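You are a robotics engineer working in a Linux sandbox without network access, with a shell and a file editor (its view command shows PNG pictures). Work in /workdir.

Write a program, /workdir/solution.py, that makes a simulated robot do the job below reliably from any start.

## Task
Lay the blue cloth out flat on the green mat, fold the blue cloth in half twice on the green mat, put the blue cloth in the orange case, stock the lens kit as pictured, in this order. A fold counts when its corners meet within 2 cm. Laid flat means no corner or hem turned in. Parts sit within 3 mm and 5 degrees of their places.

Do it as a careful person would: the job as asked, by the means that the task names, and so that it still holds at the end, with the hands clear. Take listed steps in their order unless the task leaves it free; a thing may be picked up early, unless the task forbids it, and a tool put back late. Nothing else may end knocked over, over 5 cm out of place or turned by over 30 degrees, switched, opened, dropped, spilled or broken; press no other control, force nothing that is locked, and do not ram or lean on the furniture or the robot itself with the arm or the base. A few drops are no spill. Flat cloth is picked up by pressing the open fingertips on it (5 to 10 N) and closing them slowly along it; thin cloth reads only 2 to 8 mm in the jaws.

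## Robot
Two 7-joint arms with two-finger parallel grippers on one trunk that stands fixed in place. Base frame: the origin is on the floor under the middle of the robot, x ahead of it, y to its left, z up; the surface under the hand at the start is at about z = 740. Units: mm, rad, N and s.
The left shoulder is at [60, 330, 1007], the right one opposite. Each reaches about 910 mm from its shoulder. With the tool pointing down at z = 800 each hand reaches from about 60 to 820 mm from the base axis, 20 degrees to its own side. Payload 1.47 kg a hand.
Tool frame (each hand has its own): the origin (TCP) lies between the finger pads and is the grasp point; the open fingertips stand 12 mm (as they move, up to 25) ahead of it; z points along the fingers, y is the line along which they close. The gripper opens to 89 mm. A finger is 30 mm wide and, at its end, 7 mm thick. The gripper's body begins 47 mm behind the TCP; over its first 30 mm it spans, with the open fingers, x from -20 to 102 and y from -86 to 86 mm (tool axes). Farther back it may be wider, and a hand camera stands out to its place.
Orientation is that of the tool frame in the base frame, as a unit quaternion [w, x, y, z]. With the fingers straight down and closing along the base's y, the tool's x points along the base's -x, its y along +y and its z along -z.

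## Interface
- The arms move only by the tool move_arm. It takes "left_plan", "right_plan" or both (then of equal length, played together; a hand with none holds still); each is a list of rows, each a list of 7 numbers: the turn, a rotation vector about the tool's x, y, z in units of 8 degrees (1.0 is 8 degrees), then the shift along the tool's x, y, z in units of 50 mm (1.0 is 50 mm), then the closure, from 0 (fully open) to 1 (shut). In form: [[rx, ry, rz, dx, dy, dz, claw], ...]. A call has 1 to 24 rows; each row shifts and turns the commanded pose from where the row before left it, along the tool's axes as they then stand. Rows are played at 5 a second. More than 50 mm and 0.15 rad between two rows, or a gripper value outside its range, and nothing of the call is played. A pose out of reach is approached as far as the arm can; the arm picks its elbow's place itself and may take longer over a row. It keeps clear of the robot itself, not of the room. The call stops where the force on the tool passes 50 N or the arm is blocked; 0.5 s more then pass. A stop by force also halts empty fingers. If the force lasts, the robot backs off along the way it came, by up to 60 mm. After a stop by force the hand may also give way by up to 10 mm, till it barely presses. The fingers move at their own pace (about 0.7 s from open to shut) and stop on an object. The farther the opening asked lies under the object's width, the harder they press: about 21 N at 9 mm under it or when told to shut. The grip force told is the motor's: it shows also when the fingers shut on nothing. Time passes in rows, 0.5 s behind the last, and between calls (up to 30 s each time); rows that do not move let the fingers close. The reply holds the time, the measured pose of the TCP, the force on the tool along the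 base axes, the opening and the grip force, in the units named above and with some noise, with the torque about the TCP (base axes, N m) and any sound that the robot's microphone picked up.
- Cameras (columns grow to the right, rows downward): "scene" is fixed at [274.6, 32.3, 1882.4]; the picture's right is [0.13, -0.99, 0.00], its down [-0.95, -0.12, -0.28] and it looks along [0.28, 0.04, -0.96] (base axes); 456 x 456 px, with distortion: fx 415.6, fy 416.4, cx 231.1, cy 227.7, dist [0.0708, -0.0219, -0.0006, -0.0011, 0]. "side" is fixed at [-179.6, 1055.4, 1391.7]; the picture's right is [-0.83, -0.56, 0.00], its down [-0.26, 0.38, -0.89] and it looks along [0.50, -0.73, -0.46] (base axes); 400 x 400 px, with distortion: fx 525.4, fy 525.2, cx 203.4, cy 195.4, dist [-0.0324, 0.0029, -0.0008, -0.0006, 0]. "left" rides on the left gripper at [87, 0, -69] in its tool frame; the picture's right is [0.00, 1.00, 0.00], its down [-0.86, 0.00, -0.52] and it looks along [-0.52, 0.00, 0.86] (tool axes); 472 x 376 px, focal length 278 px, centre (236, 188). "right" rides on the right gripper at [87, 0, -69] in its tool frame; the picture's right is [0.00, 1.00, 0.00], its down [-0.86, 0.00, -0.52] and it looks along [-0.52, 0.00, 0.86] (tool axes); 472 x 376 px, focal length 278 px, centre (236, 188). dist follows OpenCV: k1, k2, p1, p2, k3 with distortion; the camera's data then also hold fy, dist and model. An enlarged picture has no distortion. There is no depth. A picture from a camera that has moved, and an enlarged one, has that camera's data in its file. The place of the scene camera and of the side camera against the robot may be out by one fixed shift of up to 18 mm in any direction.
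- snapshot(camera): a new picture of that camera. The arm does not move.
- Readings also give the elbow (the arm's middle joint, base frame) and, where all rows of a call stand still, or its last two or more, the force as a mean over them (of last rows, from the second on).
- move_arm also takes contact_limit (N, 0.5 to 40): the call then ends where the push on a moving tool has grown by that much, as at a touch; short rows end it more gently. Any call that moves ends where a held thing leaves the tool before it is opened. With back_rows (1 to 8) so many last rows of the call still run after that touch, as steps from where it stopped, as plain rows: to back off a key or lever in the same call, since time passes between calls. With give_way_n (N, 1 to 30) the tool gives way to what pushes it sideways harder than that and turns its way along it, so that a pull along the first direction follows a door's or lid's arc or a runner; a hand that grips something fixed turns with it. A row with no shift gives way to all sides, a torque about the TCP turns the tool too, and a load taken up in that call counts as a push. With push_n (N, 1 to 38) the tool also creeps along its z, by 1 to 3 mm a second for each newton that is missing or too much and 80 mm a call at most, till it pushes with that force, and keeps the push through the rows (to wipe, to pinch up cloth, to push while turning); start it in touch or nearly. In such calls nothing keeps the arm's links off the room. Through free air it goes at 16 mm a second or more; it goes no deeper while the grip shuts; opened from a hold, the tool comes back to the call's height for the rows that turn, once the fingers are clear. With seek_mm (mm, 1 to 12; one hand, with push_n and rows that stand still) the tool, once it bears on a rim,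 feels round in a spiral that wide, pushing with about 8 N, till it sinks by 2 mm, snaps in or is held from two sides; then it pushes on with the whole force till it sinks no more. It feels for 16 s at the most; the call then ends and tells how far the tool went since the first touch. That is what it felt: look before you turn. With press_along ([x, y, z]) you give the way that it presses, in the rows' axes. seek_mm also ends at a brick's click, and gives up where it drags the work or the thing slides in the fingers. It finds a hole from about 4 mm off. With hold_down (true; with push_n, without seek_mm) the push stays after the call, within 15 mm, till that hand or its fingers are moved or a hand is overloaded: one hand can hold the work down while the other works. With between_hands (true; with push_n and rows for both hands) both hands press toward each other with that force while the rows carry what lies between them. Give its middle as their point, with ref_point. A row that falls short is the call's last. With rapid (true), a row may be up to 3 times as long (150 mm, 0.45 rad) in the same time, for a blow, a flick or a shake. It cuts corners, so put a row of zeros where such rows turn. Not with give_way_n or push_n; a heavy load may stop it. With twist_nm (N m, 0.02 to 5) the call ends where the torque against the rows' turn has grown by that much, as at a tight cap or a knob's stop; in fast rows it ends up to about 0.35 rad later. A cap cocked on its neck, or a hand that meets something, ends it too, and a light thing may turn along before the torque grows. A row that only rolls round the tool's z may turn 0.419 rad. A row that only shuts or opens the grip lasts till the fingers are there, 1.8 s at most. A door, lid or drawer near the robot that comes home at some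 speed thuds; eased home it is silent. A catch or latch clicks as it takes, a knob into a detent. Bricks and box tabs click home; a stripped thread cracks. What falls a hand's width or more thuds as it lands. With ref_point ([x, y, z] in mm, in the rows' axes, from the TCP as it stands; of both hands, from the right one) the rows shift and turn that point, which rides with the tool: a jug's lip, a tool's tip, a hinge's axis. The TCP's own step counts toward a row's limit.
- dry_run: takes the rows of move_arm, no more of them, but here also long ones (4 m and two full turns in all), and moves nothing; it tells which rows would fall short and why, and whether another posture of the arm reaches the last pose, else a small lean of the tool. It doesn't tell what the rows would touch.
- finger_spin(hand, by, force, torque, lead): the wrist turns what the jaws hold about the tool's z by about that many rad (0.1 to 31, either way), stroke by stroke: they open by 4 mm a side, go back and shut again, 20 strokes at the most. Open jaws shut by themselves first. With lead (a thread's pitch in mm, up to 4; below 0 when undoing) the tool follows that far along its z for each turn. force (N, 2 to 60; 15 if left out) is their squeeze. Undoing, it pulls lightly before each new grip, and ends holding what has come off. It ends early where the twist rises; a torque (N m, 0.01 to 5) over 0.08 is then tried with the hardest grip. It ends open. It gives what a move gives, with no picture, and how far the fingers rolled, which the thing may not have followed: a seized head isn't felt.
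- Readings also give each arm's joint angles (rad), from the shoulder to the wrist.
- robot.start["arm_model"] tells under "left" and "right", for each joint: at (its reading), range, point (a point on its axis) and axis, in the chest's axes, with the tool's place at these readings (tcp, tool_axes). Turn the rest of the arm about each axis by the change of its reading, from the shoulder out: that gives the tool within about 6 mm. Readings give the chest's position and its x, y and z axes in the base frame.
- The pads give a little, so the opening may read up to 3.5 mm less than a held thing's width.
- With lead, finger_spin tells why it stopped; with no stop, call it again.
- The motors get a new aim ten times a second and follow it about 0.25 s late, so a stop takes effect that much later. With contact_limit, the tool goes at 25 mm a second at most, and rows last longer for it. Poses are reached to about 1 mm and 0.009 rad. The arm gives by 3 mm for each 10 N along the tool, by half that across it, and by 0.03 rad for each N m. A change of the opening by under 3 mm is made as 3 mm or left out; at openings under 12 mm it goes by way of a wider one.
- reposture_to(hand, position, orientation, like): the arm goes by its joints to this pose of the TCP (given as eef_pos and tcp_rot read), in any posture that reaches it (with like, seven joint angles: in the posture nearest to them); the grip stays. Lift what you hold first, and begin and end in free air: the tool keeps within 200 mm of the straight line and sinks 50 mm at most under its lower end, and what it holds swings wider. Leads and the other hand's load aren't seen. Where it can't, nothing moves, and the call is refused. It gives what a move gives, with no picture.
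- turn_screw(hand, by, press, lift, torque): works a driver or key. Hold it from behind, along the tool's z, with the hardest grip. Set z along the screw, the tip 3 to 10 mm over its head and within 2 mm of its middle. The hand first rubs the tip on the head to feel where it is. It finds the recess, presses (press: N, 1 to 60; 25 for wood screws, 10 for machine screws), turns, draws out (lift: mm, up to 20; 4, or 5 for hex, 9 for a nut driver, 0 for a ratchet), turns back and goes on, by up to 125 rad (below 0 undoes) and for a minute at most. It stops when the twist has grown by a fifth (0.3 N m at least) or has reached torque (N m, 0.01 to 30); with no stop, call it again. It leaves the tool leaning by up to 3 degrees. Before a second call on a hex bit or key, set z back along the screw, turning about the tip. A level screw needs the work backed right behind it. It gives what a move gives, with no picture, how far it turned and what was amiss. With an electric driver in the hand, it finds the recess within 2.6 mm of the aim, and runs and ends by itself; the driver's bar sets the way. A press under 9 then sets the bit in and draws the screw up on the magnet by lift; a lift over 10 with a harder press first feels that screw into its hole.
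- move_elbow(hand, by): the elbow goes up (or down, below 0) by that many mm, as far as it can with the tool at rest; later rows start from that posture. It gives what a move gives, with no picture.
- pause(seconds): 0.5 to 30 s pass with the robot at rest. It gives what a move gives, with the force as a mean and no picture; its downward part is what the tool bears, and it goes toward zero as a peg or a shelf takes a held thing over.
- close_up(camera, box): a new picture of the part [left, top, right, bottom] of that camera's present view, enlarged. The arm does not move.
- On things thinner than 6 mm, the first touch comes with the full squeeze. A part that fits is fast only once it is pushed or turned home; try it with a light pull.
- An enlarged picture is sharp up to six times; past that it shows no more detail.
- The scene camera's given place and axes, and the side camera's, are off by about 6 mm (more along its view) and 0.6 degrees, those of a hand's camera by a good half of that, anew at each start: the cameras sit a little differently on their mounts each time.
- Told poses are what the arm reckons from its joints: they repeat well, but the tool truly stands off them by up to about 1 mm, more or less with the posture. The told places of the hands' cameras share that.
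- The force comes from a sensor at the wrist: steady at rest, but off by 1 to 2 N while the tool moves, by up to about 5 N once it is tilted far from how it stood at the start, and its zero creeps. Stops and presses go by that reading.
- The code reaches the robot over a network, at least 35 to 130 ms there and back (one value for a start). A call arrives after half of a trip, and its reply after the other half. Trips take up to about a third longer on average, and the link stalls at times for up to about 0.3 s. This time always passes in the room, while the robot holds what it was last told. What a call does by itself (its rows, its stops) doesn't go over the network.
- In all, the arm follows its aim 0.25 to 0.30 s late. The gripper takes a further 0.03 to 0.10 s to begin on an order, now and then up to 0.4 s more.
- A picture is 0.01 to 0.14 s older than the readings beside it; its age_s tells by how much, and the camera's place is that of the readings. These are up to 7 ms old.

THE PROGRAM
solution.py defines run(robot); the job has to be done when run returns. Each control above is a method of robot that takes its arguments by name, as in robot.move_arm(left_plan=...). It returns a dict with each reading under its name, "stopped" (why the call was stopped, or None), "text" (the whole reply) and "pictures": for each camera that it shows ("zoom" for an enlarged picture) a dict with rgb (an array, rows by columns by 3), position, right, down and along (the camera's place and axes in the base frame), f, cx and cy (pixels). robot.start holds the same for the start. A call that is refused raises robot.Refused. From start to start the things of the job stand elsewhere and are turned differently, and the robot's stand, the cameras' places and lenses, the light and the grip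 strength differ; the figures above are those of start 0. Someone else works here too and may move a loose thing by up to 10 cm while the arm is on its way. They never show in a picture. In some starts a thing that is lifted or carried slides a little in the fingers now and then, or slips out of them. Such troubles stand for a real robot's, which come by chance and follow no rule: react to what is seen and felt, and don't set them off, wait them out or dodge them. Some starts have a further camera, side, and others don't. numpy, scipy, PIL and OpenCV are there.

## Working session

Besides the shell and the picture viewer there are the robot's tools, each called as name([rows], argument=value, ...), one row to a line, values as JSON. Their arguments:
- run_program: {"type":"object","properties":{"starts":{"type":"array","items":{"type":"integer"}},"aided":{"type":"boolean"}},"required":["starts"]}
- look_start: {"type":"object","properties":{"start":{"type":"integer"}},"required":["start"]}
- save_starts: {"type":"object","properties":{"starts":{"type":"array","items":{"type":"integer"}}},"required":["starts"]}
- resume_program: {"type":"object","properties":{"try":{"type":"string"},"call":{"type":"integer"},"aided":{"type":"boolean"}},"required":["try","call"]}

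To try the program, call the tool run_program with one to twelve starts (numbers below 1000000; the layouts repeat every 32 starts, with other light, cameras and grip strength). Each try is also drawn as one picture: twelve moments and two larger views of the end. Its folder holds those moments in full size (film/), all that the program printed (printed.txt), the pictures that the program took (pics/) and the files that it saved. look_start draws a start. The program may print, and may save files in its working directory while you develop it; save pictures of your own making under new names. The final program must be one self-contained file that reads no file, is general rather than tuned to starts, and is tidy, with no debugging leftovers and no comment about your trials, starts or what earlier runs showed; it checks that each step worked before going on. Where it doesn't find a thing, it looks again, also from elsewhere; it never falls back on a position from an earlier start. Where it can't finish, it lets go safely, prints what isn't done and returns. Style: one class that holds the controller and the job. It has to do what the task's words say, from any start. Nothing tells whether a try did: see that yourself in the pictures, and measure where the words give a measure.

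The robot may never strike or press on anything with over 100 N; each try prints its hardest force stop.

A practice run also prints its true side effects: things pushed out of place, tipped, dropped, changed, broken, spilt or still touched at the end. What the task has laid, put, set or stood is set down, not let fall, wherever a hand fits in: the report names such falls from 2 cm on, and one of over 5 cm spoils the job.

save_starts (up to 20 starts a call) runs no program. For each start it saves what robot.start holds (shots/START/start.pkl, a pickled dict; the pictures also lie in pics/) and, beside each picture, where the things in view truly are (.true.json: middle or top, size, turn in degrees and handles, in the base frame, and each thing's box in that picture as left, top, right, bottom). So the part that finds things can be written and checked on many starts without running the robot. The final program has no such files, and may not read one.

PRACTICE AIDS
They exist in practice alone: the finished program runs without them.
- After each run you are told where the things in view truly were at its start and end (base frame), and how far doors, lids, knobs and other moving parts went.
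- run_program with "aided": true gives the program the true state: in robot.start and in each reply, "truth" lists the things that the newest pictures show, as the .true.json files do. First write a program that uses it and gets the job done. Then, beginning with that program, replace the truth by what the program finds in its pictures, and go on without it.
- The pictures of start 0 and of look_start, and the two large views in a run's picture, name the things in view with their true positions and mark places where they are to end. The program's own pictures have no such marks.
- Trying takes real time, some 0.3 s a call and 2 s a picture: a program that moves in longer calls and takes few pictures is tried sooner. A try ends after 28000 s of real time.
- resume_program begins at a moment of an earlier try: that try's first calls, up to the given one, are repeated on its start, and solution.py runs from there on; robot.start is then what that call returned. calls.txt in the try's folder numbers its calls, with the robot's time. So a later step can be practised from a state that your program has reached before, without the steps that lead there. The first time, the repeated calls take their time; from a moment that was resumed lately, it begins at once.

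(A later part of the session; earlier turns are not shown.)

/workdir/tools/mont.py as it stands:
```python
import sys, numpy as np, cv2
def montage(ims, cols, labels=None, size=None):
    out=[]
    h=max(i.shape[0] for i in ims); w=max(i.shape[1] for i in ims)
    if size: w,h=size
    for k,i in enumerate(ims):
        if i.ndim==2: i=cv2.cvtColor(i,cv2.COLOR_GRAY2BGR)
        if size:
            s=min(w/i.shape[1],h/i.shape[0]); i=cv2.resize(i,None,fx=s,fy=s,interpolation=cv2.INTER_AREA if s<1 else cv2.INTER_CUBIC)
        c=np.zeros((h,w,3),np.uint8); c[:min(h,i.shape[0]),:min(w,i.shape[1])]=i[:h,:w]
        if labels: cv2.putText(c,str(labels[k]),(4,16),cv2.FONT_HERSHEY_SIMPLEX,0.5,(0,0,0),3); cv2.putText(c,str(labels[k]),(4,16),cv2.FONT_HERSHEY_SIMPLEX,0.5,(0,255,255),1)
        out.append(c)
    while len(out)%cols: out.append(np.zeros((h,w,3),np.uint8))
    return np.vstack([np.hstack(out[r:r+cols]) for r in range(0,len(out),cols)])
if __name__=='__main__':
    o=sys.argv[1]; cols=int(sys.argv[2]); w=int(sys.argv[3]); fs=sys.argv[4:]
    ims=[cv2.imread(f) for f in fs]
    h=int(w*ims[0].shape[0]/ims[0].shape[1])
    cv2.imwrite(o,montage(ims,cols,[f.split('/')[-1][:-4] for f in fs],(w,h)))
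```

```bash
cd /workdir && cat src/b_cloth.py src/e_job.py
```

```text
# ---------------------------------------------------------------------------------- the cloth

@dataclass
class Corner:
    """A sharp turn of the cloth's outline, with the two straight runs that leave it."""
    point: np.ndarray
    edges: np.ndarray
    lengths: np.ndarray
    angle: float
    blunt: float
    clean: float

    @property
    def inward(self):
        return unit(self.edges.sum(0))

    @property
    def doubt(self):
        """Near zero for a true corner that lies flat and free."""
        return (max(abs(self.angle - 92) - 4, 0) / 12 + max(self.blunt - 2.5, 0) / 2
                + max(55 - self.lengths.min(), 0) / 25 + max(65 - self.clean, 0) / 25)


class Cloth:
    """The blue cloth as it shows on a map of the table."""

    def __init__(self, plan):
        self.plan = plan
        r, g, b = np.moveaxis(cv2.GaussianBlur(plan.rgb.astype(np.float32), (0, 0), 0.8 / plan.step) + 2, -1, 0)
        blueness = (b - g) / (b + g)
        blue = (blueness > 0.07) & ((b - r) / (b + r) > 0.15) & plan.seen
        count, labels, stats, _ = cv2.connectedComponentsWithStats(blue.astype(np.uint8))
        if count < 2 or stats[1:, 4].max() * plan.step ** 2 < 1500:
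            raise Trouble("the cloth is not in view")
        body = (labels == 1 + np.argmax(stats[1:, 4])).astype(np.uint8)
        contour = max(cv2.findContours(body, cv2.RETR_EXTERNAL, cv2.CHAIN_APPROX_NONE)[0], key=len)
        self.mask = cv2.drawContours(np.zeros_like(body), [contour], -1, 1, -1)
        self.area = float(self.mask.sum()) * plan.step ** 2
        self.centre = plan.world(np.argwhere(self.mask).mean(0)[::-1])
        self.cut_off = bool((cv2.dilate(self.mask, np.ones((5, 5), np.uint8), borderValue=0).astype(bool)
                             & ~np.pad(plan.seen[1:-1, 1:-1], 1)).any())
        self.outline = self._resample(plan.world(contour[:, 0]))
        self.creases = self._creases(np.log(b), np.log(r))
        self.corners = sorted(self._corners(), key=lambda corner: corner.doubt)

    @staticmethod
    def _resample(points):
        """The outline anticlockwise, one point to the millimetre."""
        points = gaussian_filter1d(points, 1.0, axis=0, mode="wrap")
        if cv2.contourArea(points.astype(np.float32), True) < 0:
            points = points[::-1]
        closed = np.vstack([points, points[:1]])
        run = np.r_[0, np.cumsum(np.linalg.norm(np.diff(closed, axis=0), axis=1))]
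        return np.column_stack([np.interp(np.arange(run[-1]), run, closed[:, i]) for i in (0, 1)])

    def _creases(self, *channels):
        """Where shading or a hem shows that the cloth is not one smooth layer."""
        step = self.plan.step
        inner = (cv2.distanceTransform(self.mask, cv2.DIST_L2, 3) * step > 3.5).astype(np.float32)

        def blur(layer, sigma):
            weight = cv2.GaussianBlur(inner, (0, 0), sigma / step)
            return cv2.GaussianBlur(layer * inner, (0, 0), sigma / step) / np.maximum(weight, 1e-3)

        blue, red = channels
        shade = np.abs(blur(blue, 1.8) - blur(blue, 9.0)) / 0.055
        sheen = np.abs(blur(red - blue, 1.8) - blur(red - blue, 9.0)) / 0.09
        return (np.maximum(shade, sheen) > 1) & (inner > 0)

    def _straight_run(self, index, way):
        """The line along which the outline leaves a point, and how far it keeps to it."""
        points = self.outline[(index + way * np.arange(330)) % len(self.outline)]
        length = 22
        while True:
            part = points[4:length]
            middle = part.mean(0)
            along = np.linalg.svd(part - middle, full_matrices=False)[2][0]
            along *= np.sign(along @ (part[-1] - part[0]))
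            ahead = points[length:length + 6]
            if len(ahead) < 6 or np.abs((ahead - middle) @ perp(along)).max() > 2.0 + length / 100:
                return middle, along, length
            length += 4

    def _corners(self):
        line, span = self.outline, 12
        back, ahead = np.roll(line, span, 0) - line, np.roll(line, -span, 0) - line
        turn = np.degrees(np.arctan2(ahead[:, 0] * back[:, 1] - ahead[:, 1] * back[:, 0], (back * ahead).sum(1))) % 360
        sharpest = np.min([np.roll(turn, k) for k in range(-span, span + 1)], 0)
        creases = self.plan.world(np.argwhere(self.creases)[:, ::-1])
        for index in np.flatnonzero((turn == sharpest) & (turn < 135)):
            (p, a, length_a), (q, b, length_b) = self._straight_run(index, 1), self._straight_run(index, -1)
            angle = np.degrees(np.arccos(np.clip(a @ b, -1, 1)))
            if not 30 < angle < 150:
                continue
            point = p + a * np.linalg.solve(np.column_stack([a, -b]), q - p)[0]
            gaps = np.sort(np.linalg.norm(creases - point, axis=1))
            enough = int(25 / self.plan.step ** 2)
            clean = gaps[enough] if len(gaps) > enough else CLOTH_SIDE
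            blunt = np.linalg.norm(line - point, axis=1).min()
            if blunt > 8:
                point = line[index]
            yield Corner(point, np.array([a, b]), np.array([length_a, length_b], float), angle, blunt, clean)

    def along_outline(self, point, length=0):
        """The outline's point at that distance round from `point`, and the inward normal there."""
        line = self.outline
        index = np.argmin(np.linalg.norm(line - point, axis=1)) + int(length)
        return line[index % len(line)], perp(unit(line[(index + 12) % len(line)] - line[(index - 12) % len(line)]))

    def hem_length(self, point, way):
        """How far the outline runs on from a point without a marked bend."""
        index = np.argmin(np.linalg.norm(self.outline - point, axis=1))
        points = self.outline[(index + way * np.arange(330)) % len(self.outline)]
        for length in range(40, 310, 5):
            chord = unit(points[length] - points[5])
            if (np.abs((points[5:length] - points[5]) @ perp(chord)).max() > 10
                    or unit(points[length + 12] - points[length - 4]) @ chord < 0.88):
                break
        return length

    def creased(self, point, radius):
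        """The share of the cloth round a point that is creased."""
        near = cv2.circle(np.zeros_like(self.mask), self.plan.pixels(point).astype(int).tolist(), int(radius / self.plan.step), 1, -1)
        return (self.creases & (near > 0)).sum() / max((self.mask & near).sum(), 1)

    def box(self):
        """The corners, anticlockwise, of the smallest rectangle round the cloth."""
        corners = cv2.boxPoints(cv2.minAreaRect(self.outline.astype(np.float32))).astype(float)
        return corners if cv2.contourArea(corners.astype(np.float32), True) > 0 else corners[::-1]

    def is_flat(self):
        """Whether the cloth fills its whole square, out to the corners."""
        box = self.box()
        sides = np.linalg.norm(box - np.roll(box, 1, 0), axis=1)
        rim = np.concatenate([np.linspace(a, b, 30) for a, b in zip(box, np.roll(box, 1, 0))])
        gaps = np.linalg.norm(rim[:, None] - self.outline[None, ::2], axis=2).min(1)
        return not self.cut_off and sides.min() > CLOTH_SIDE - 10 and gaps.max() < 13


# ---------------------------------------------------------------------------------- the job

@dataclass
class Frame:
    """A place on the table with a direction."""
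    centre: np.ndarray
    angle: float

    @property
    def ahead(self):
        return heading(self.angle)

    @property
    def left(self):
        return heading(self.angle + 90)

    def at(self, ahead, left):
        return self.centre + ahead * self.ahead + left * self.left

    def local(self, points):
        return (np.asarray(points, float)[..., :2] - self.centre) @ np.column_stack([self.ahead, self.left])

    def corners(self, ahead, left):
        return np.array([self.at(i * ahead, j * left) for i, j in ((-1, -1), (1, -1), (1, 1), (-1, 1))])


class Job:
    """Controls the two arms and does the job with them."""

    PARKED = {"left": np.array([400.0, 480.0, 1060.0, 20.0, 0.0, 0.0]), "right": np.array([380.0, -330.0, 1060.0, 20.0, 0.0, 0.0])}
    EASY_POSTURE = [0.0, -0.3, 0.0, 2.0, 0.0, 1.4, 0.0]
    PINCH_SPAN = 50.0
    HEM = 9.0

    def __init__(self, robot):
        self.robot = robot
        self.state = robot.start
        self.opening = {hand: FULL_OPENING for hand in HANDS}
        self.mat = self.case = self.leaflet = self.work = None
        self.parts = {}
        self.free_side = NEAR
        self.chance = np.random.default_rng(0)

    # ------------------------------------------------------------------------------ moving

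    def act(self, control, **arguments):
        reply = getattr(self.robot, control)(**arguments)
        if "left_eef_pos" in reply:
            self.state = reply
        return reply

    def axes(self, hand):
        return Rotation.from_quat(np.roll(self.state[hand + "_tcp_rot"], -1)).as_matrix()

    def pose(self, hand):
        position = self.state[hand + "_eef_pos"]
        yaw, roll, pitch = Rotation.from_matrix(self.axes(hand) * [1, -1, -1]).as_euler("ZXY", degrees=True)
        return np.array([*position, nearest(yaw, azimuth(hand, position)), -pitch, roll])

    def width(self, hand):
        return self.state[hand + "_width"]

    def row(self, hand, turn=(0, 0, 0), shift=(0, 0, 0)):
        closure = np.clip(1 - self.opening[hand] / FULL_OPENING, 0, 1)
        return [*map(float, np.divide(turn, np.radians(8))), *map(float, np.divide(shift, 50)), float(closure)]

    def play(self, rows, **options):
        """Play the hands' rows together; tell why they were stopped, if they were."""
        for first in range(0, len(next(iter(rows.values()))), 24):
            plans = {hand + "_plan": rows[hand][first:first + 24] for hand in rows}
            stopped = self.act("move_arm", **plans, **options)["stopped"]
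            if stopped:
                return stopped
        return None

    def travel(self, ways, step, **options):
        """Take the hands along straight lines through their lists of poses."""
        here = {hand: self.pose(hand) for hand in ways}
        last = {hand: (here[hand][:3], self.axes(hand)) for hand in ways}
        rows = {hand: [] for hand in ways}
        for goals in zip(*ways.values()):
            legs = {hand: goal - here[hand] for hand, goal in zip(ways, goals)}
            count = int(max(max(np.linalg.norm(leg[:3]) / step, np.linalg.norm(leg[3:]) / 7.5) for leg in legs.values())) + 1
            for hand, leg in legs.items():
                for pose in here[hand] + np.outer(np.arange(1, count + 1) / count, leg):
                    (position, axes), new_axes = last[hand], tool_axes(*pose[3:])
                    turn = Rotation.from_matrix(axes.T @ new_axes).as_rotvec()
                    rows[hand].append(self.row(hand, turn, axes.T @ (pose[:3] - position)))
                    last[hand] = pose[:3], new_axes
                here[hand] = here[hand] + leg
        return self.play(rows, **options)

    def move(self, step=45.0, within=15.0, **ways):
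        """Move through free air, and make sure that the hands arrive."""
        ways = {hand: np.atleast_2d(way) for hand, way in ways.items()}
        stopped = self.travel(ways, step)
        if stopped:
            raise Trouble(stopped)
        for hand, way in ways.items():
            if np.linalg.norm(self.pose(hand)[:3] - way[-1, :3]) > within:
                raise Trouble(f"the {hand} hand did not get to {way[-1, :3].round()}")

    def feel(self, hand, pose, force, step=10.0):
        """Move toward a pose until something pushes back; tell whether something did."""
        return self.travel({hand: [pose]}, step, contact_limit=force) is not None

    def raised(self, hand, height):
        """The hand's pose with its fingertips at least that high above the table."""
        return self.above(hand, self.pose(hand), height)

    @staticmethod
    def above(hand, pose, height):
        """A pose raised to at least that height, and leant outward if the reach asks for it."""
        pose = lifted(pose, max(TABLE + height - tip_of(pose)[2], 0))
        tip, outward = tip_of(pose), heading(azimuth(hand, pose) - pose[3])
        for _ in range(12):
            if reach_margin(hand, pose) > 6:
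                break
            pose = tip_pose(tip, tip[2] - TABLE, pose[3], *(pose[4:] + 2 * outward))
        return pose

    def way_to(self, hand, pose, height=130.0):
        """Up, across and down to a pose."""
        return [self.raised(hand, height), self.above(hand, pose, height), pose]

    def set_jaws(self, **openings):
        self.opening.update(openings)
        self.play({hand: [self.row(hand)] for hand in openings})

    def park(self, *hands):
        for hand in hands:
            try:
                self.move(**{hand: self.way_to(hand, self.PARKED[hand])})
            except Trouble:
                self.take_easy_posture(hand)

    def take_easy_posture(self, hand):
        """Park an arm in a posture that leaves every joint room to move."""
        pose = self.PARKED[hand]
        orientation = np.roll(Rotation.from_matrix(tool_axes(*pose[3:])).as_quat(), 1)
        self.act("reposture_to", hand=hand, position=pose[:3].tolist(), orientation=orientation.tolist(),
                 like=self.EASY_POSTURE)

    @staticmethod
    def lean_for(hand, yaw, *points, height=0.0):
        """The least tilt with which the hand reaches all these points, and the reach left over."""
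        margins = {tilt: min(reach_margin(hand, tip_pose(point, height, yaw, tilt)) for point in points)
                   for tilt in (0, 10, 15, 20, 25, 30, 35, 40, -10, -15, -20)}
        tilt = next((tilt for tilt in margins if margins[tilt] >= 25), max(margins, key=margins.get))
        return tilt, margins[tilt]

    def reaching(self, hand, point, height, yaw):
        """The pose for the fingertips above a point, leaning as much as the reach asks for."""
        return tip_pose(point, height, yaw, self.lean_for(hand, yaw, point, height=height)[0])

    # ------------------------------------------------------------------------------ looking

    def picture(self, hand, box=None):
        if box is None:
            return View(self.act("snapshot", camera=hand)["pictures"][hand])
        return View(self.act("close_up", camera=hand, box=[int(v) for v in box])["pictures"]["zoom"])

    def look_down(self, hand, point, height, yaw):
        """A picture of the table round a point, from above it or from as near as the arm gets."""
        self.opening[hand] = FULL_OPENING
        back = unit(SHOULDER[hand][:2] - point)
        for retreat in range(0, 400, 20):
            pose = camera_pose(point + retreat * back, height, yaw, 19 + np.degrees(np.arctan2(retreat, height)))
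            if reach_margin(hand, pose) > 25:
                break
        self.move(**{hand: self.way_to(hand, pose)})
        return self.picture(hand, [84, 0, 388, 242])

    def look_from(self, hand, eye, height, point):
        """A picture of a point of the table, with the hand's camera that high above `eye`."""
        self.opening[hand] = FULL_OPENING
        tilt = 22 + np.degrees(np.arctan2(dist(eye, point), height))
        self.move(**{hand: self.way_to(hand, camera_pose(eye, height, bearing(point - eye), tilt))})
        return self.picture(hand)
```

```bash
cd /workdir && cat src/f_cloth.py tools/dev.py exp.py tools/mk.sh tools/v.sh tools/show.sh
```

```text
    # ------------------------------------------------------------------------------ holding cloth

    def look_at_cloth(self, point=None):
        """The whole cloth, as the left hand's camera sees it from above."""
        point = self.work.centre if point is None else point
        for _ in range(3):
            cloth = Cloth(self.look_down("left", point, 580, self.work.angle).plan(point, 330))
            if not cloth.cut_off:
                break
            point = cloth.box().mean(0)
        return cloth

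    def holds_cloth(self, hand):
        return 0.7 < self.width(hand) < 30 and self.opening[hand] == 0

    def check_hold(self, *hands):
        for hand in hands:
            if not self.holds_cloth(hand):
                raise Trouble(f"the {hand} hand does not hold the cloth")

    def touch_down(self, clear, poses):
        """Bring the fingertips down at these poses till they touch, from that height on gently."""
        self.move(**{hand: self.way_to(hand, lifted(pose, clear)) for hand, pose in poses.items()})
        for hand, pose in poses.items():
            if not self.feel(hand, lifted(pose, -14), 2.5):
                raise Trouble("the fingers did not meet the table")

    def pinch(self, span=PINCH_SPAN, clear=20.0, **poses):
        """Press the open fingertips on the cloth at these poses and gather it between them."""
        self.opening.update({hand: span for hand in poses})
        self.touch_down(clear, poses)
        rows = {hand: [] for hand in poses}
        for opening in [span, *np.linspace(span, 0, 10), 0]:
            for hand in poses:
                self.opening[hand] = opening
                rows[hand].append(self.row(hand))
        self.play(rows, push_n=7)
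        for _ in range(2):
            if max(map(self.width, poses)) > 14:
                self.play({hand: [self.row(hand)] * 3 for hand in poses}, push_n=7)
        self.move(step=15, **{hand: self.raised(hand, 25) for hand in poses})
        self.check_hold(*poses)

    def edge_pose(self, hand, point, along, inward):
        """The pose for a pinch that makes a tuck along the hem, just beyond a point of it."""
        point = point + 18 * along + (self.HEM + self.PINCH_SPAN / 2) * inward
        yaw = nearest(bearing(along), self.work.angle + 90, 180)
        tilt, margin = self.lean_for(hand, yaw, point)
        if margin < 8:
            raise Trouble(f"the hem is out of the {hand} hand's reach")
        return tip_pose(point, 0, yaw, tilt)

    def carry(self, sides, stations, step):
        """Take the hands abreast through stations (ahead, height, roll) of the work place."""
        work, yaw, ways = self.work, self.work.angle + 90, {}
        for hand, side in sides.items():
            tilt = self.pose(hand)[4]
            while tilt < 40 and min(reach_margin(hand, tip_pose(work.at(ahead, side), height, yaw, tilt, roll))
                                    for ahead, height, roll in stations) < 20:
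                tilt += 2
            ways[hand] = [tip_pose(work.at(ahead, side), height, yaw, tilt, roll) for ahead, height, roll in stations]
        self.move(step=step, **ways)
        self.check_hold(*sides)

    def hang(self, span, right, stations):
        """Lift the cloth by both hands and draw it taut between them; tell where they then are."""
        self.carry({"right": right, "left": right + span - 30}, stations, 30)
        pose = self.pose("left")
        pose[:2] += (30 + max(CLOTH_SIDE - span, 35)) * self.work.left
        self.feel("left", pose, 2.5)
        self.check_hold(*HANDS)
        return {"right": right, "left": self.work.local(tip_of(self.pose("left")))[1] - 5}

    def lay_away(self, span, right=-132.0):
        """Hang the cloth and lay it down away from the robot, so that its free edge lies near."""
        sides = self.hang(span, right, [(-90, 300, 0), (-245, 300, 0)])
        self.carry(sides, [(-245, 280, 0), (-100, 210, 0), (125, 10, 0)], 25)
        self.put_cloth_down()
        self.free_side = NEAR

    def lay_toward(self, span):
        """Hang the cloth and lay it down toward the robot, so that its free edge lies far."""
        sides = self.hang(span, -132.0, [(-40, 280, -15), (130, 280, -35)])
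        self.carry(sides, [(130, 255, -35), (40, 215, -35), (-110, 70, -20), (-165, 35, 0)], 20)
        self.opening.update({hand: FULL_OPENING for hand in HANDS})
        self.move(step=10, **{hand: self.pose(hand) - [*(30 * self.work.ahead), 0, 0, 0, 0] for hand in HANDS})
        self.put_cloth_down()
        self.free_side = FAR

    def drag(self, cloth, side, length):
        """Slide the spread cloth by the fingertips at two corners; this pulls out ridges behind them."""
        work, yaw = self.work, self.work.angle + 90
        local = work.local(cloth.outline)
        poses, shifts = {}, {}
        for hand, left in (("right", -1), ("left", 1)):
            corner = cloth.outline[np.argmax(local @ [side, left])]
            point = corner - 27 * (side * work.ahead + left * work.left)
            shifts[hand] = side * length * work.ahead + 3 * left * work.left
            poses[hand] = tip_pose(point, 0, yaw, self.lean_for(hand, yaw, point, point + shifts[hand])[0])
            self.opening[hand] = 0
        self.touch_down(20, poses)
        steps = int(length / 9) + 1
        self.play({hand: [self.row(hand)] * 2 + [self.row(hand, shift=self.axes(hand).T @ [*shifts[hand] / steps, 0])] * steps
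                   for hand in HANDS}, push_n=3)
        self.move(**{hand: self.raised(hand, 130) for hand in HANDS})
        self.park("right")

    def let_go(self, *hands):
        """Open the fingers just above the table and lift them off the cloth."""
        self.set_jaws(**{hand: self.PINCH_SPAN + 15 for hand in hands})
        self.move(**{hand: self.raised(hand, 130) for hand in hands})

    # ------------------------------------------------------------------------------ laying flat

    def draw_out(self, cloth):
        """Hang the cloth from the left hand by a corner, and lay it out in a line, lowest corner first."""
        work = self.work
        grips = [(corner.doubt, corner.point + 30 * corner.inward, corner.inward) for corner in cloth.corners]
        grips += [(20, point + 30 * inward, inward) for point, inward in map(cloth.along_outline, cloth.outline[::90])]
        choices = []
        for doubt, point, inward in grips:
            yaw = nearest(bearing(inward) + 90, azimuth("left", point), 180)
            tilt, margin = self.lean_for("left", yaw, point)
            if margin > 10:
                choices.append((doubt + self.chance.uniform(0, 0.5), tip_pose(point, 0, yaw, tilt)))
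        if not choices:
            raise Trouble("the cloth is out of reach")
        self.pinch(clear=60, left=min(choices, key=lambda choice: choice[0])[1])
        end = min(225, self.mat[:, 1].max() - 55 - work.centre[1])
        stations = [(end - 265, 300), (end - 395, 430), (end - 375, 375), (end - 245, 300), (end, 30)]
        way = [self.reaching("left", work.at(-20, side), height, work.angle) for side, height in stations]
        self.move(step=35, left=[self.raised("left", 110), *way[:2]])
        self.check_hold("left")
        self.move(step=25, left=way[2:])
        self.check_hold("left")

    def take_side_edge(self):
        """Pinch the drawn-out cloth with the right hand half-way along an edge of its trailing corner.

        Stretched between that point and the opposite corner, the cloth lets two neighbouring
        corners hang free. Returns the distance between the hands, or None if no edge lies free.
        """
        work, held = self.work, tip_of(self.pose("left"))[:2]
        cloth = Cloth(self.look_from("right", work.at(-60, -150), 330, work.at(-20, -50)).plan(work.at(-20, -20), 250))
        tips = [corner for corner in cloth.corners if dist(corner.point, held) > 270 and corner.doubt < 5]
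        if tips:
            tip = max(tips, key=lambda corner: dist(corner.point, held) - 15 * corner.doubt)
            across, spots = perp(unit(held - tip.point)), []
            for way in (1, -1):
                run = cloth.hem_length(tip.point, way)
                point, inward = cloth.along_outline(tip.point, way * np.clip(run - 15, 100, 150))
                point = point + 26 * inward
                spots.append((min(run, 170) + abs((point - tip.point) @ across) - 400 * cloth.creased(point, 35), point))
            point = max(spots, key=lambda spot: spot[0])[1]
        else:
            point, inward = cloth.along_outline(max(cloth.outline, key=lambda point: dist(point, held)))
            point = point + 28 * inward
        if dist(point, held) < 170 or unit(held - point) @ work.left < 0.7:
            return None
        yaw = nearest(bearing(held - point), work.angle + 90)
        self.pinch(clear=40, right=tip_pose(point, 0, yaw, max(self.lean_for("right", yaw, point)[0], 15)))
        return dist(point, held)

    def free_hem(self, cloth):
        """The poses for both hands on the best free stretch of hem, and whether it is a whole edge."""
        good = [corner for corner in cloth.corners if corner.doubt < 3.2]
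        side, options = self.free_side, []
        for corner in good:
            for way, along, inward in ((1, *corner.edges), (-1, *corner.edges[::-1])):
                first, run = (corner.point, along, inward), cloth.hem_length(corner.point, way)
                if run > 190 and corner.doubt < 2.4:
                    point, normal = cloth.along_outline(corner.point, way * min(run - 5, 270))
                    options.append((2 * corner.doubt + 4 + (300 - run) / 40, False, way, first, (point, way * perp(normal), normal)))
                for other in good:
                    back, across = other.edges[::-way]
                    span = dist(corner.point, other.point)
                    if 190 < span < CLOTH_SIDE + 15:
                        facing = min(along @ (other.point - corner.point), back @ (corner.point - other.point)) / span
                        whole = run > 270 and span > 275 and max(corner.doubt, other.doubt) < 2.4
                        if facing > 0.75:
                            options.append((corner.doubt + other.doubt + 8 * (1 - facing), whole, way, first, (other.point, back, across)))
        for _, whole, way, *ends in sorted(options, key=lambda option: option[0]):
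            right, left = ends[::way * side]
            if unit(left[0] - right[0]) @ self.work.left < 0.45:
                continue
            try:
                poses = {"right": self.edge_pose("right", *right), "left": self.edge_pose("left", *left)}
            except Trouble:
                continue
            if dist(right[0], left[0]) < 250 and poses["right"][4] < 20:
                poses["right"] = tip_pose(tip_of(poses["right"]), 0, poses["right"][3], 20)
            return poses, whole
        return None, False

    def open_cloth(self, cloth):
        """One go at opening the cloth further."""
        poses, whole = self.free_hem(cloth)
        if not poses:
            self.draw_out(cloth)
            span = self.take_side_edge()
            if span:
                self.lay_away(span, right=-90)
            return
        self.pinch(**poses)
        span = dist(*map(tip_of, poses.values()))
        if whole and self.free_side == NEAR:
            self.lay_toward(span)
        else:
            self.lay_away(span)
        if whole:
            cloth = self.look_at_cloth()
            if cloth.area > 0.75 * CLOTH_SIDE ** 2:
                edge = np.max(self.work.local(cloth.outline)[:, 0] * self.free_side)
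                self.drag(cloth, self.free_side, np.clip(CLOTH_SIDE / 2 - edge, 65, 120))

    def lay_flat(self, cloth):
        for _ in range(12):
            try:
                self.open_cloth(cloth)
            except Trouble as trouble:
                print("Laying the cloth flat:", trouble)
            self.put_cloth_down()
            cloth = self.look_at_cloth()
            if cloth.is_flat():
                return cloth
        raise Trouble("the cloth does not lie flat")

    def put_cloth_down(self):
        """Lay whatever the hands hold of the cloth on the mat, let go, and clear the view."""
        work = self.work
        holding = [hand for hand in HANDS if self.holds_cloth(hand)]
        empty = [hand for hand in HANDS if hand not in holding]
        if holding:
            if max(tip_of(self.pose(hand))[2] for hand in holding) > TABLE + 45:
                self.park(*empty)
                side = {"right": -90, "left": 90}
                stations = [(-130, 400 if len(holding) == 1 else 300), (-110, 280), (70, 20)]
                self.move(step=30, **{hand: [self.reaching(hand, work.at(ahead, side[hand]), height, work.angle + 90)
                                             for ahead, height in stations] for hand in holding})
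            self.let_go(*holding)
        self.opening.update({hand: FULL_OPENING for hand in HANDS})
        if dist(self.pose("right"), self.PARKED["right"]) > 20:
            self.move(**{hand: self.raised(hand, 130) for hand in HANDS})
            self.park("right")

    # ------------------------------------------------------------------------------ folding

    def fold_across(self, cloth):
        """Lift the flat cloth by its middle line and lay the two halves down together."""
        work = self.work
        corners = cloth.outline[np.argmax(work.local(cloth.outline) @ [[-1, 1, 1, -1], [-1, -1, 1, 1]], 0)]
        right, left = corners[:2].mean(0), corners[2:].mean(0)
        along = unit(left - right)
        yaw = nearest(bearing(along), work.angle + 90)
        poses = {"right": self.reaching("right", right + 22 * along, 0, yaw), "left": self.reaching("left", left - 22 * along, 0, yaw)}
        self.pinch(**poses)
        span = dist(*map(tip_of, poses.values()))
        sides = {"right": -span / 2, "left": span / 2}
        ahead = work.local((right + left) / 2)[0]
        self.carry(sides, [(ahead, 150, 0), (80, 150, -20)], 20)
        self.carry(sides, [(80, 130, -25), (30, 105, -30), (-60, 18, -35)], 15)
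        self.slip_off(*HANDS)

    def slip_off(self, *hands):
        """Open the leaning fingers a little and draw them off the fold that they hold."""
        self.set_jaws(**{hand: 24 for hand in hands})
        self.move(step=15, **{hand: self.pose(hand) - [*(45 * self.axes(hand)[:, 2]), 0, 0, 0] for hand in hands})
        self.put_cloth_down()

    def fold_again(self, cloth):
        """Lift the once folded cloth by its middle and lay the two halves down together."""
        box = cloth.box()
        middle, along = box.mean(0), unit(max(box[1] - box[0], box[2] - box[1], key=np.linalg.norm))
        yaw = nearest(bearing(along) + 90, self.work.angle, 180)
        frame = Frame(middle, yaw)
        tilt = self.lean_for("right", yaw, middle)[0]
        self.pinch(right=tip_pose(middle, 0, yaw, tilt))
        stations = [(0, 150, 0), (40, 150, 20), (40, 130, 25), (-10, 105, 30), (-100, 20, 35)]
        self.move(step=15, right=[tip_pose(frame.at(0, side), height, yaw, tilt, roll) for side, height, roll in stations])
        self.check_hold("right")
        self.slip_off("right")

    # ------------------------------------------------------------------------------ the work place

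    def choose_work_place(self):
        """Where on the mat the flat cloth is to lie: clear of the case, and in reach of both hands."""
        def clearance(frame, outline):
            square = frame.corners(150, 150).astype(np.float32)
            edge = np.concatenate([np.linspace(a, b, 12) for a, b in zip(outline, np.roll(outline, 1, 0))])
            return min(-cv2.pointPolygonTest(square, tuple(map(float, point)), True) for point in edge)

        best = None
        for angle in range(-40, 1, 5):
            half = 150 * (abs(np.cos(np.radians(angle))) + abs(np.sin(np.radians(angle))))
            for x in self.mat[:, 0].min() + half + np.array([25, 50, 75]):
                for y in np.arange(self.mat[:, 1].max() - half - 40, -50, -15):
                    frame = Frame(np.array([x, y]), angle)
                    room = min(clearance(frame, self.case.corners(140, 100)) - 45, clearance(frame, self.leaflet) - 70)
                    if room < 0:
                        break
                    reach = min(self.lean_for("right", angle + 90, frame.at(135, -132), frame.at(-120, -132))[1],
                                self.lean_for("left", angle + 90, frame.at(135, 132))[1])
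                    lean = self.lean_for("right", angle + 90, frame.at(135, -132))[0]
                    score = (min(reach, 25) - 0.1 * lean - 0.15 * abs(angle) + 0.05 * min(room, 60) + 0.05 * (x - half)
                             - 0.05 * abs(y - 160) - 0.15 * max(y + 290 - self.mat[:, 1].max(), 0))
                    if best is None or score > best[0]:
                        best = score, frame
        if best is None:
            raise Trouble("there is no room for the cloth on the mat")
        return best[1]


# ---- development harness
import time as _time
np.set_printoptions(precision=1,suppress=True,linewidth=220)
def _rect(c,size,yaw): return Frame(np.array(c[:2],float),yaw).corners(size[0]/2,size[1]/2)
class Dev(Job):
    def __init__(s,robot):
        super().__init__(robot); s.f=open('log.txt','w'); s.T={}; s.n=0; s.shots=0; s.t0=_time.time(); s.upd(robot.start)
        if 'left_eef_pos' not in s.state: s.act('pause',seconds=.5)
        for h in HANDS:
            if s.width(h)<12: s.opening[h]=0
            elif s.width(h)<85: s.opening[h]=s.width(h)
    def upd(s,r):
        for x in r.get('truth',[]) or []: s.T[x['name']]=x
    def log(s,*a): print(*a,file=s.f,flush=True)
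    def act(s,control,**k):
        r=super().act(control,**k); s.n+=1; s.upd(r)
        import sys; fr=sys._getframe(1); names=[]
        while fr and len(names)<9:
            if fr.f_code.co_name not in('play','travel','act','run','<module>','<listcomp>','<dictcomp>') and 'self' in fr.f_locals and isinstance(fr.f_locals['self'],Job): names.append(fr.f_code.co_name)
            fr=fr.f_back
        if 'left_eef_pos' in r:
            hs=[h for h in HANDS if h+'_plan' in k or k.get('hand')==h]
            s.log(s.n,'t%.0f'%r['time'],'<'.join(names[:3]),*['%s%s F%s w%.1f'%(h[0].upper(),np.round(np.r_[tip_of(s.pose(h))-[0,0,740],s.pose(h)[3:]]).astype(int).tolist(),np.round(r[h+'_contact_force']).astype(int).tolist(),r[h+'_width']) for h in hs],(r['stopped'] or '')[:100])
        else:
            c=[x for x in r.get('truth',[]) or [] if x['name']=='blue cloth']
            s.log(s.n,control,*([np.array(c[0]['own_corners']).astype(int).tolist(),c[0]['lies_open'],c[0]['top_z']] if c else []))
        return r
    def save(s,name,im): s.shots+=1; cv2.imwrite('v%02d_%d_%s.jpg'%(s.shots,s.n,name),im)
    def show(s,cl,name):
        im=cl.plan.rgb[:,:,::-1].copy(); im=np.clip(im*(150/max(np.percentile(im,90),1)),0,255).astype(np.uint8)
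        P=lambda p:tuple(int(round(v)) for v in cl.plan.pixels(p))
        if 'blue cloth' in s.T:
            for t in s.T['blue cloth']['own_corners']: cv2.circle(im,P(t),6,(255,255,255),1)
        if s.work: cv2.polylines(im,[np.array([P(p) for p in s.work.corners(150,150)])],True,(90,90,90),1)
        for c in cl.corners[:4]:
            for e,L in zip(c.edges,c.lengths): cv2.line(im,P(c.point),P(c.point+e*min(L,40)),(0,255,255),1)
        H,W=im.shape[:2]; im=np.ascontiguousarray(im.transpose(1,0,2)[::-1,::-1])
        for c in cl.corners[:4]:
            x,y=P(c.point-c.inward*20); cv2.putText(im,'%.1f'%c.doubt,(H-y-14,W-x+5),cv2.FONT_HERSHEY_SIMPLEX,.6,(0,0,0),2)
        if 'blue cloth' in s.T: cv2.putText(im,'%.2f'%s.T['blue cloth']['lies_open'],(5,W-10),cv2.FONT_HERSHEY_SIMPLEX,1,(255,255,255),2)
        s.save(name,im)
    def true_layout(s,start=None):
        T=s.T; m=T['green mat']; s.mat=_rect(m['top'],m['size'],m['yaw']); c=T['lens kit case']; s.case=Frame(np.array(c['centre'][:2]),c['yaw'])
        l=T.get('leaflet',{'centre':[m['top'][0]+205,m['top'][1]-200],'size':[420,193],'yaw':-90}); s.leaflet=_rect(l['centre'],l['size'],l['yaw'])
        s.work=s.choose_work_place(); s.log('work',s.work)
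_dev=[]
_init=Cloth.__init__
def _traced(self,*a,**k):
    _init(self,*a,**k)
    if _dev:
        import sys; _dev[0].show(self,sys._getframe(1).f_code.co_name[:12])
Cloth.__init__=_traced
def dev(robot):
    j=Dev(robot); _dev.append(j); return j
def gaps(j):
    C=np.array(j.T['blue cloth']['own_corners']); return sorted(int(np.linalg.norm(C[a]-C[b])) for a in range(4) for b in range(a))
def sides(cl): b=cl.box(); return np.round([dist(b[0],b[1]),dist(b[1],b[2])]).tolist()
def run(robot):
    j=dev(robot); [j.take_easy_posture(h) for h in HANDS]
    j.act('snapshot',camera='scene'); j.true_layout()
    cloth=j.look_at_cloth(np.array(j.T['blue cloth']['centre'][:2])); out=[]
    try:
      for i in range(5):
        try: j.open_cloth(cloth)
        except Trouble as t: out.append((j.n,str(t)[:60]))
        j.put_cloth_down()
        cloth=j.look_at_cloth(); out.append((j.n,j.T['blue cloth']['lies_open']))
        if cloth.is_flat():
            j.fold_across(cloth); cloth=j.look_at_cloth(); out.append(('F1',j.n,gaps(j)[:2],sides(cloth)))
            j.fold_again(cloth); cloth=j.look_at_cloth(); out.append(('F2',j.n,gaps(j),sides(cloth)))
            break
    except Exception as e: out.append(repr(e))
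    print(out,'%.0f'%(_time.time()-j.t0))
#!/bin/bash
cd /workdir; cat src/[a-y]_*.py tools/dev.py ${1:-exp.py} > solution.py; python3 -c "import ast;ast.parse(open('solution.py').read())"
#!/bin/bash
# v.sh cols width nper [regex] [run]: montage of dev pictures of the last run
cd /workdir; N=${5:-$(ls runs | tail -1 | cut -d_ -f1)}
python3 - "$N" "$@" <<'P'
import sys,glob,re; sys.path.insert(0,'tools')
from mont import *
N,cols,w,per=sys.argv[1],*map(int,sys.argv[2:5]); pat=sys.argv[5] if len(sys.argv)>5 else ''
ims=[];L=[]
for d in sorted(glob.glob(f'runs/{N}_*'),key=lambda d:int(re.findall(r'start(\d+)',d)[0])):
    fs=[f for f in sorted(glob.glob(d+'/v[0-9]*.jpg')) if re.search(pat,f)]
    if not fs and pat: continue
    if per>0: fs=fs[:per]
    if per<0: fs=fs[per:]
    for f in fs: ims.append(cv2.imread(f)); L.append(d.split('_')[-1][5:]+':'+f.split('/')[-1][4:-4])
    for k in range(abs(per)-len(fs)): ims.append(np.zeros((9,9,3),np.uint8)); L.append('')
cv2.imwrite('view/a.png',montage(ims,cols,L,(w,w)))
P
#!/bin/bash
# show.sh ncols width nper [skip]: montage of the last run's pictures
cd /workdir; N=$(ls runs | tail -1 | cut -d_ -f1)
python3 - "$N" "$@" <<'P'
import sys,glob,re; sys.path.insert(0,'tools')
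from mont import *
N,cols,w,per=sys.argv[1],*map(int,sys.argv[2:5]); pat=sys.argv[5] if len(sys.argv)>5 else ''
ims=[];L=[]
for d in sorted(glob.glob(f'runs/{N}_*'),key=lambda d:int(re.findall(r'start(\d+)',d)[0]) if 'start' in d else 0):
    fs=[f for f in sorted(glob.glob(d+'/pics/*.png')) if not f.split('/')[-1].startswith('000') and re.search(pat,f.split('/')[-1])]
    if per>0: fs=fs[:per]
    if per<0: fs=fs[per:]
    for f in fs: ims.append(cv2.imread(f)); L.append(d.split('_')[-1][5:]+':'+f.split('/')[-1][:-4])
    for k in range(abs(per)-len(fs)): ims.append(np.zeros((9,9,3),np.uint8)); L.append('')
cv2.imwrite('view/a.png',montage(ims,cols,L,(w,w)))
P
```

View /workdir/start0/pics/000_scene.png

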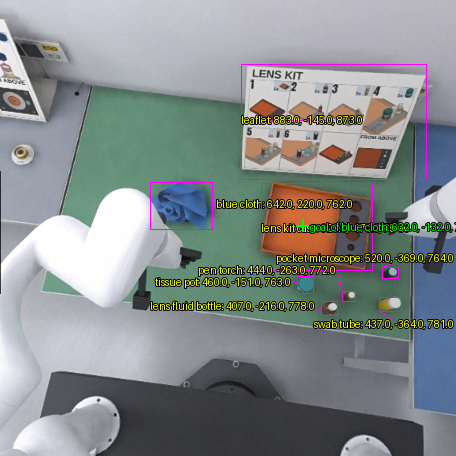

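```bash
cd /workdir && cat shots/0/pics/*scene*.true.json 2>/dev/null | head -c 6000; ls shots/0 shots/0/pics; ls runs/018_start14 | head -40; tail -30 runs/018_start14/log.txt; tools/v.sh 6 280 -6 '' 018
```

```text
{"time_s": 0.0, "things": [{"name": "blue cloth", "centre": [642.0, 220.0, 762.0], "corners": [[580.0, 141.0, 741.0], [690.0, 157.0, 757.0], [654.0, 307.0, 742.0], [602.0, 305.0, 750.0]], "top_z": 797.0, "own_corners": [[654.0, 307.0, 742.0], [592.0, 231.0, 741.0], [580.0, 141.0, 741.0], [684.0, 220.0, 741.0]], "lies_open": 0.19, "box": [150, 182, 212, 229]}, {"name": "green mat", "top": [675.0, 55.0, 740.0], "size": [960.0, 620.0], "yaw": 90.0}, {"name": "orange case", "top": [632.0, -132.0, 744.0], "size": [196.0, 192.0], "yaw": 87.0}, {"name": "lens kit case", "centre": [629.0, -170.0, 754.0], "size": [280.0, 200.0, 28.0], "yaw": -93.0, "tilt": 0, "foot_top_z": [740.0, 768.0], "box": [261, 183, 372, 270]}, {"name": "lens fluid bottle", "centre": [407.0, -216.0, 778.0], "size": [32.0, 32.0, 76.0], "yaw": -12.0, "tilt": 0, "foot_top_z": [740.0, 816.0], "box": [321, 301, 337, 315]}, {"name": "swab tube", "centre": [437.0, -364.0, 781.0], "size": [27.0, 27.0, 82.0], "yaw": 64.0, "tilt": 0, "foot_top_z": [740.0, 822.0], "box": [379, 297, 401, 311]}, {"name": "tissue pot", "centre": [460.0, -151.0, 763.0], "size": [39.0, 39.0, 46.0], "yaw": -72.0, "tilt": 0, "foot_top_z": [740.0, 786.0], "box": [297, 276, 313, 293]}, {"name": "pen torch", "centre": [444.0, -263.0, 772.0], "size": [19.0, 19.0, 64.0], "yaw": -169.0, "tilt": 0, "foot_top_z": [740.0, 804.0], "box": [342, 291, 355, 301]}, {"name": "pocket microscope", "centre": [520.0, -369.0, 764.0], "size": [25.0, 25.0, 48.0], "yaw": -96.0, "tilt": 0, "foot_top_z": [740.0, 788.0], "box": [382, 267, 398, 278]}, {"name":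 "leaflet", "centre": [883.0, -145.0, 873.0], "size": [420.0, 193.0, 265.0], "yaw": -87.0, "tilt": 0, "foot_top_z": [740.0, 1005.0], "box": [241, 64, 426, 179]}, {"name": "guide frame", "centre": [585.0, -670.0, 745.0], "size": [134.0, 110.0, 10.0], "yaw": -94.0, "tilt": 0, "foot_top_z": [740.0, 750.0]}]}shots/0:
pics
start.pkl

shots/0/pics:
000_left.json
000_left.png
000_left.true.json
000_right.json
000_right.png
000_right.true.json
000_scene.json
000_scene.png
000_scene.true.json
000_side.json
000_side.png
000_side.true.json
calls.txt
film
film.png
log.txt
pics
printed.txt
solution.py
v01_5_look_at_clot.jpg
v02_14_take_side_ed.jpg
v03_20_look_at_clot.jpg
v04_29_take_side_ed.jpg
v05_42_look_at_clot.jpg
v06_56_look_at_clot.jpg
v07_69_look_at_clot.jpg
v08_77_look_at_clot.jpg
v09_90_look_at_clot.jpg
62 t173 move<carry<hang L[696, 80, 279, 90, 0, -35] F[-1, 0, 0] w1.9 R[696, -140, 279, 90, 0, -35] F[0, 0, 0] w1.9 
63 t176 feel<hang<lay_toward L[696, 126, 279, 90, 0, -35] F[-2, -1, 0] w1.9 stopped in row 6 (left hand): the force on the tool changed by as much as was asked; the commanded p
64 t180 move<carry<lay_toward L[400, 121, 36, 90, 0, 0] F[0, -1, 0] w1.9 R[400, -143, 35, 90, 0, 0] F[0, 1, 0] w1.9 
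65 t182 move<lay_toward<open_cloth L[370, 120, 35, 90, 0, 0] F[0, 0, 0] w88.8 R[370, -143, 35, 90, 0, 0] F[0, 0, 0] w88.3 
66 t183 move<put_cloth_down<lay_toward L[369, 121, 130, 90, 0, 0] F[0, 0, 0] w88.8 R[370, -143, 130, 90, 0, 0] F[-1, 0, 0] w88.3 
67 t186 move<park<put_cloth_down R[380, -330, 295, 20, 0, 0] F[0, 0, 0] w88.3 
68 t190 move<look_down<look_at_cloth L[502, -8, 459, 0, 19, 0] F[-1, 0, 0] w88.8 
69 close_up [[632, 135, 741], [629, -154, 741], [391, -153, 741], [396, 137, 741]] 0.89 766.0
70 t194 move<touch_down<drag L[605, 104, 20, 90, 0, 0] F[0, 0, 0] w0.0 R[603, -126, 20, 90, 0, 0] F[0, 1, 0] w0.0 
71 t196 feel<touch_down<drag R[604, -126, 0, 90, 0, 0] F[-1, 0, 1] w0.0 stopped in row 4 (right hand): the force on the tool changed by as much as was asked; the commanded 
72 t198 feel<touch_down<drag L[604, 105, 0, 90, 0, 0] F[0, 0, 1] w0.0 stopped in row 4 (left hand): the force on the tool changed by as much as was asked; the commanded p
73 t201 drag<open_cloth L[684, 106, 0, 90, 0, 0] F[-2, -1, 4] w0.0 R[683, -128, 0, 90, 0, 0] F[-1, 1, 2] w0.0 
74 t203 move<drag<open_cloth L[684, 107, 128, 90, 0, 0] F[0, 0, 0] w0.0 R[683, -129, 129, 90, 0, 0] F[0, 0, 0] w0.0 
75 t206 move<park<drag R[380, -330, 295, 20, 0, 0] F[0, 0, 0] w0.0 
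76 t210 move<look_down<look_at_cloth L[502, -10, 459, 0, 19, 0] F[-1, 0, 0] w88.8 
77 close_up [[711, 137, 741], [707, -155, 741], [416, -152, 741], [417, 140, 741]] 1.0 747.0
78 t215 move<touch_down<pinch L[565, 112, 19, 90, 0, 0] F[0, 0, 0] w49.7 R[566, -131, 20, 90, 0, 0] F[0, 0, 0] w49.9 
79 t217 feel<touch_down<pinch R[564, -130, -1, 90, 0, 0] F[0, 0, 1] w50.4 stopped in row 4 (right hand): the force on the tool changed by as much as was asked; the commanded 
80 t218 feel<touch_down<pinch L[565, 113, -1, 90, 0, 0] F[0, 0, 1] w49.7 stopped in row 4 (left hand): the force on the tool changed by as much as was asked; the commanded p
81 t227 pinch<fold_across L[565, 112, 0, 90, 0, 0] F[-3, 0, 7] w1.9 R[564, -130, 0, 90, 0, 0] F[-3, 1, 7] w1.9 
82 t228 move<pinch<fold_across L[565, 112, 21, 90, 0, 0] F[0, 0, 0] w1.9 R[564, -131, 22, 90, 0, 0] F[0, 0, 0] w1.9 
83 t231 move<carry<fold_across L[646, 112, 150, 90, 0, -20] F[-1, 0, 0] w1.9 R[645, -132, 149, 90, 0, -20] F[-1, 0, 0] w1.9 
84 t235 move<carry<fold_across L[504, 113, 18, 90, 0, -35] F[-2, 0, 0] w1.9 R[505, -132, 18, 90, 0, -35] F[0, 1, 0] w1.9 
85 t236 set_jaws<slip_off<fold_across L[504, 111, 18, 90, 0, -35] F[-2, 0, 0] w24.0 R[505, -132, 18, 90, 0, -35] F[0, 0, 0] w24.0 
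86 t237 move<slip_off<fold_across L[479, 113, 55, 90, 0, -35] F[-2, 0, 0] w24.0 R[479, -132, 55, 90, 0, -35] F[0, 0, 0] w24.0 
87 t238 move<put_cloth_down<slip_off L[479, 112, 130, 90, 0, -35] F[-2, 0, 0] w88.8 R[480, -132, 129, 90, 0, -35] F[0, 0, 0] w88.8 
88 t241 move<park<put_cloth_down R[379, -329, 296, 20, 0, 0] F[0, 0, 0] w88.8 
89 t245 move<look_down<look_at_cloth L[502, -10, 458, 0, 19, 0] F[-1, 0, 0] w88.8 
90 close_up [[633, 138, 741], [635, -154, 741], [631, -155, 741], [633, 137, 741]] 0.53 747.0
91 t248 move<touch_down<pinch R[510, -104, 179, 6, 0, 0] F[0, 0, 0] w49.9 
```

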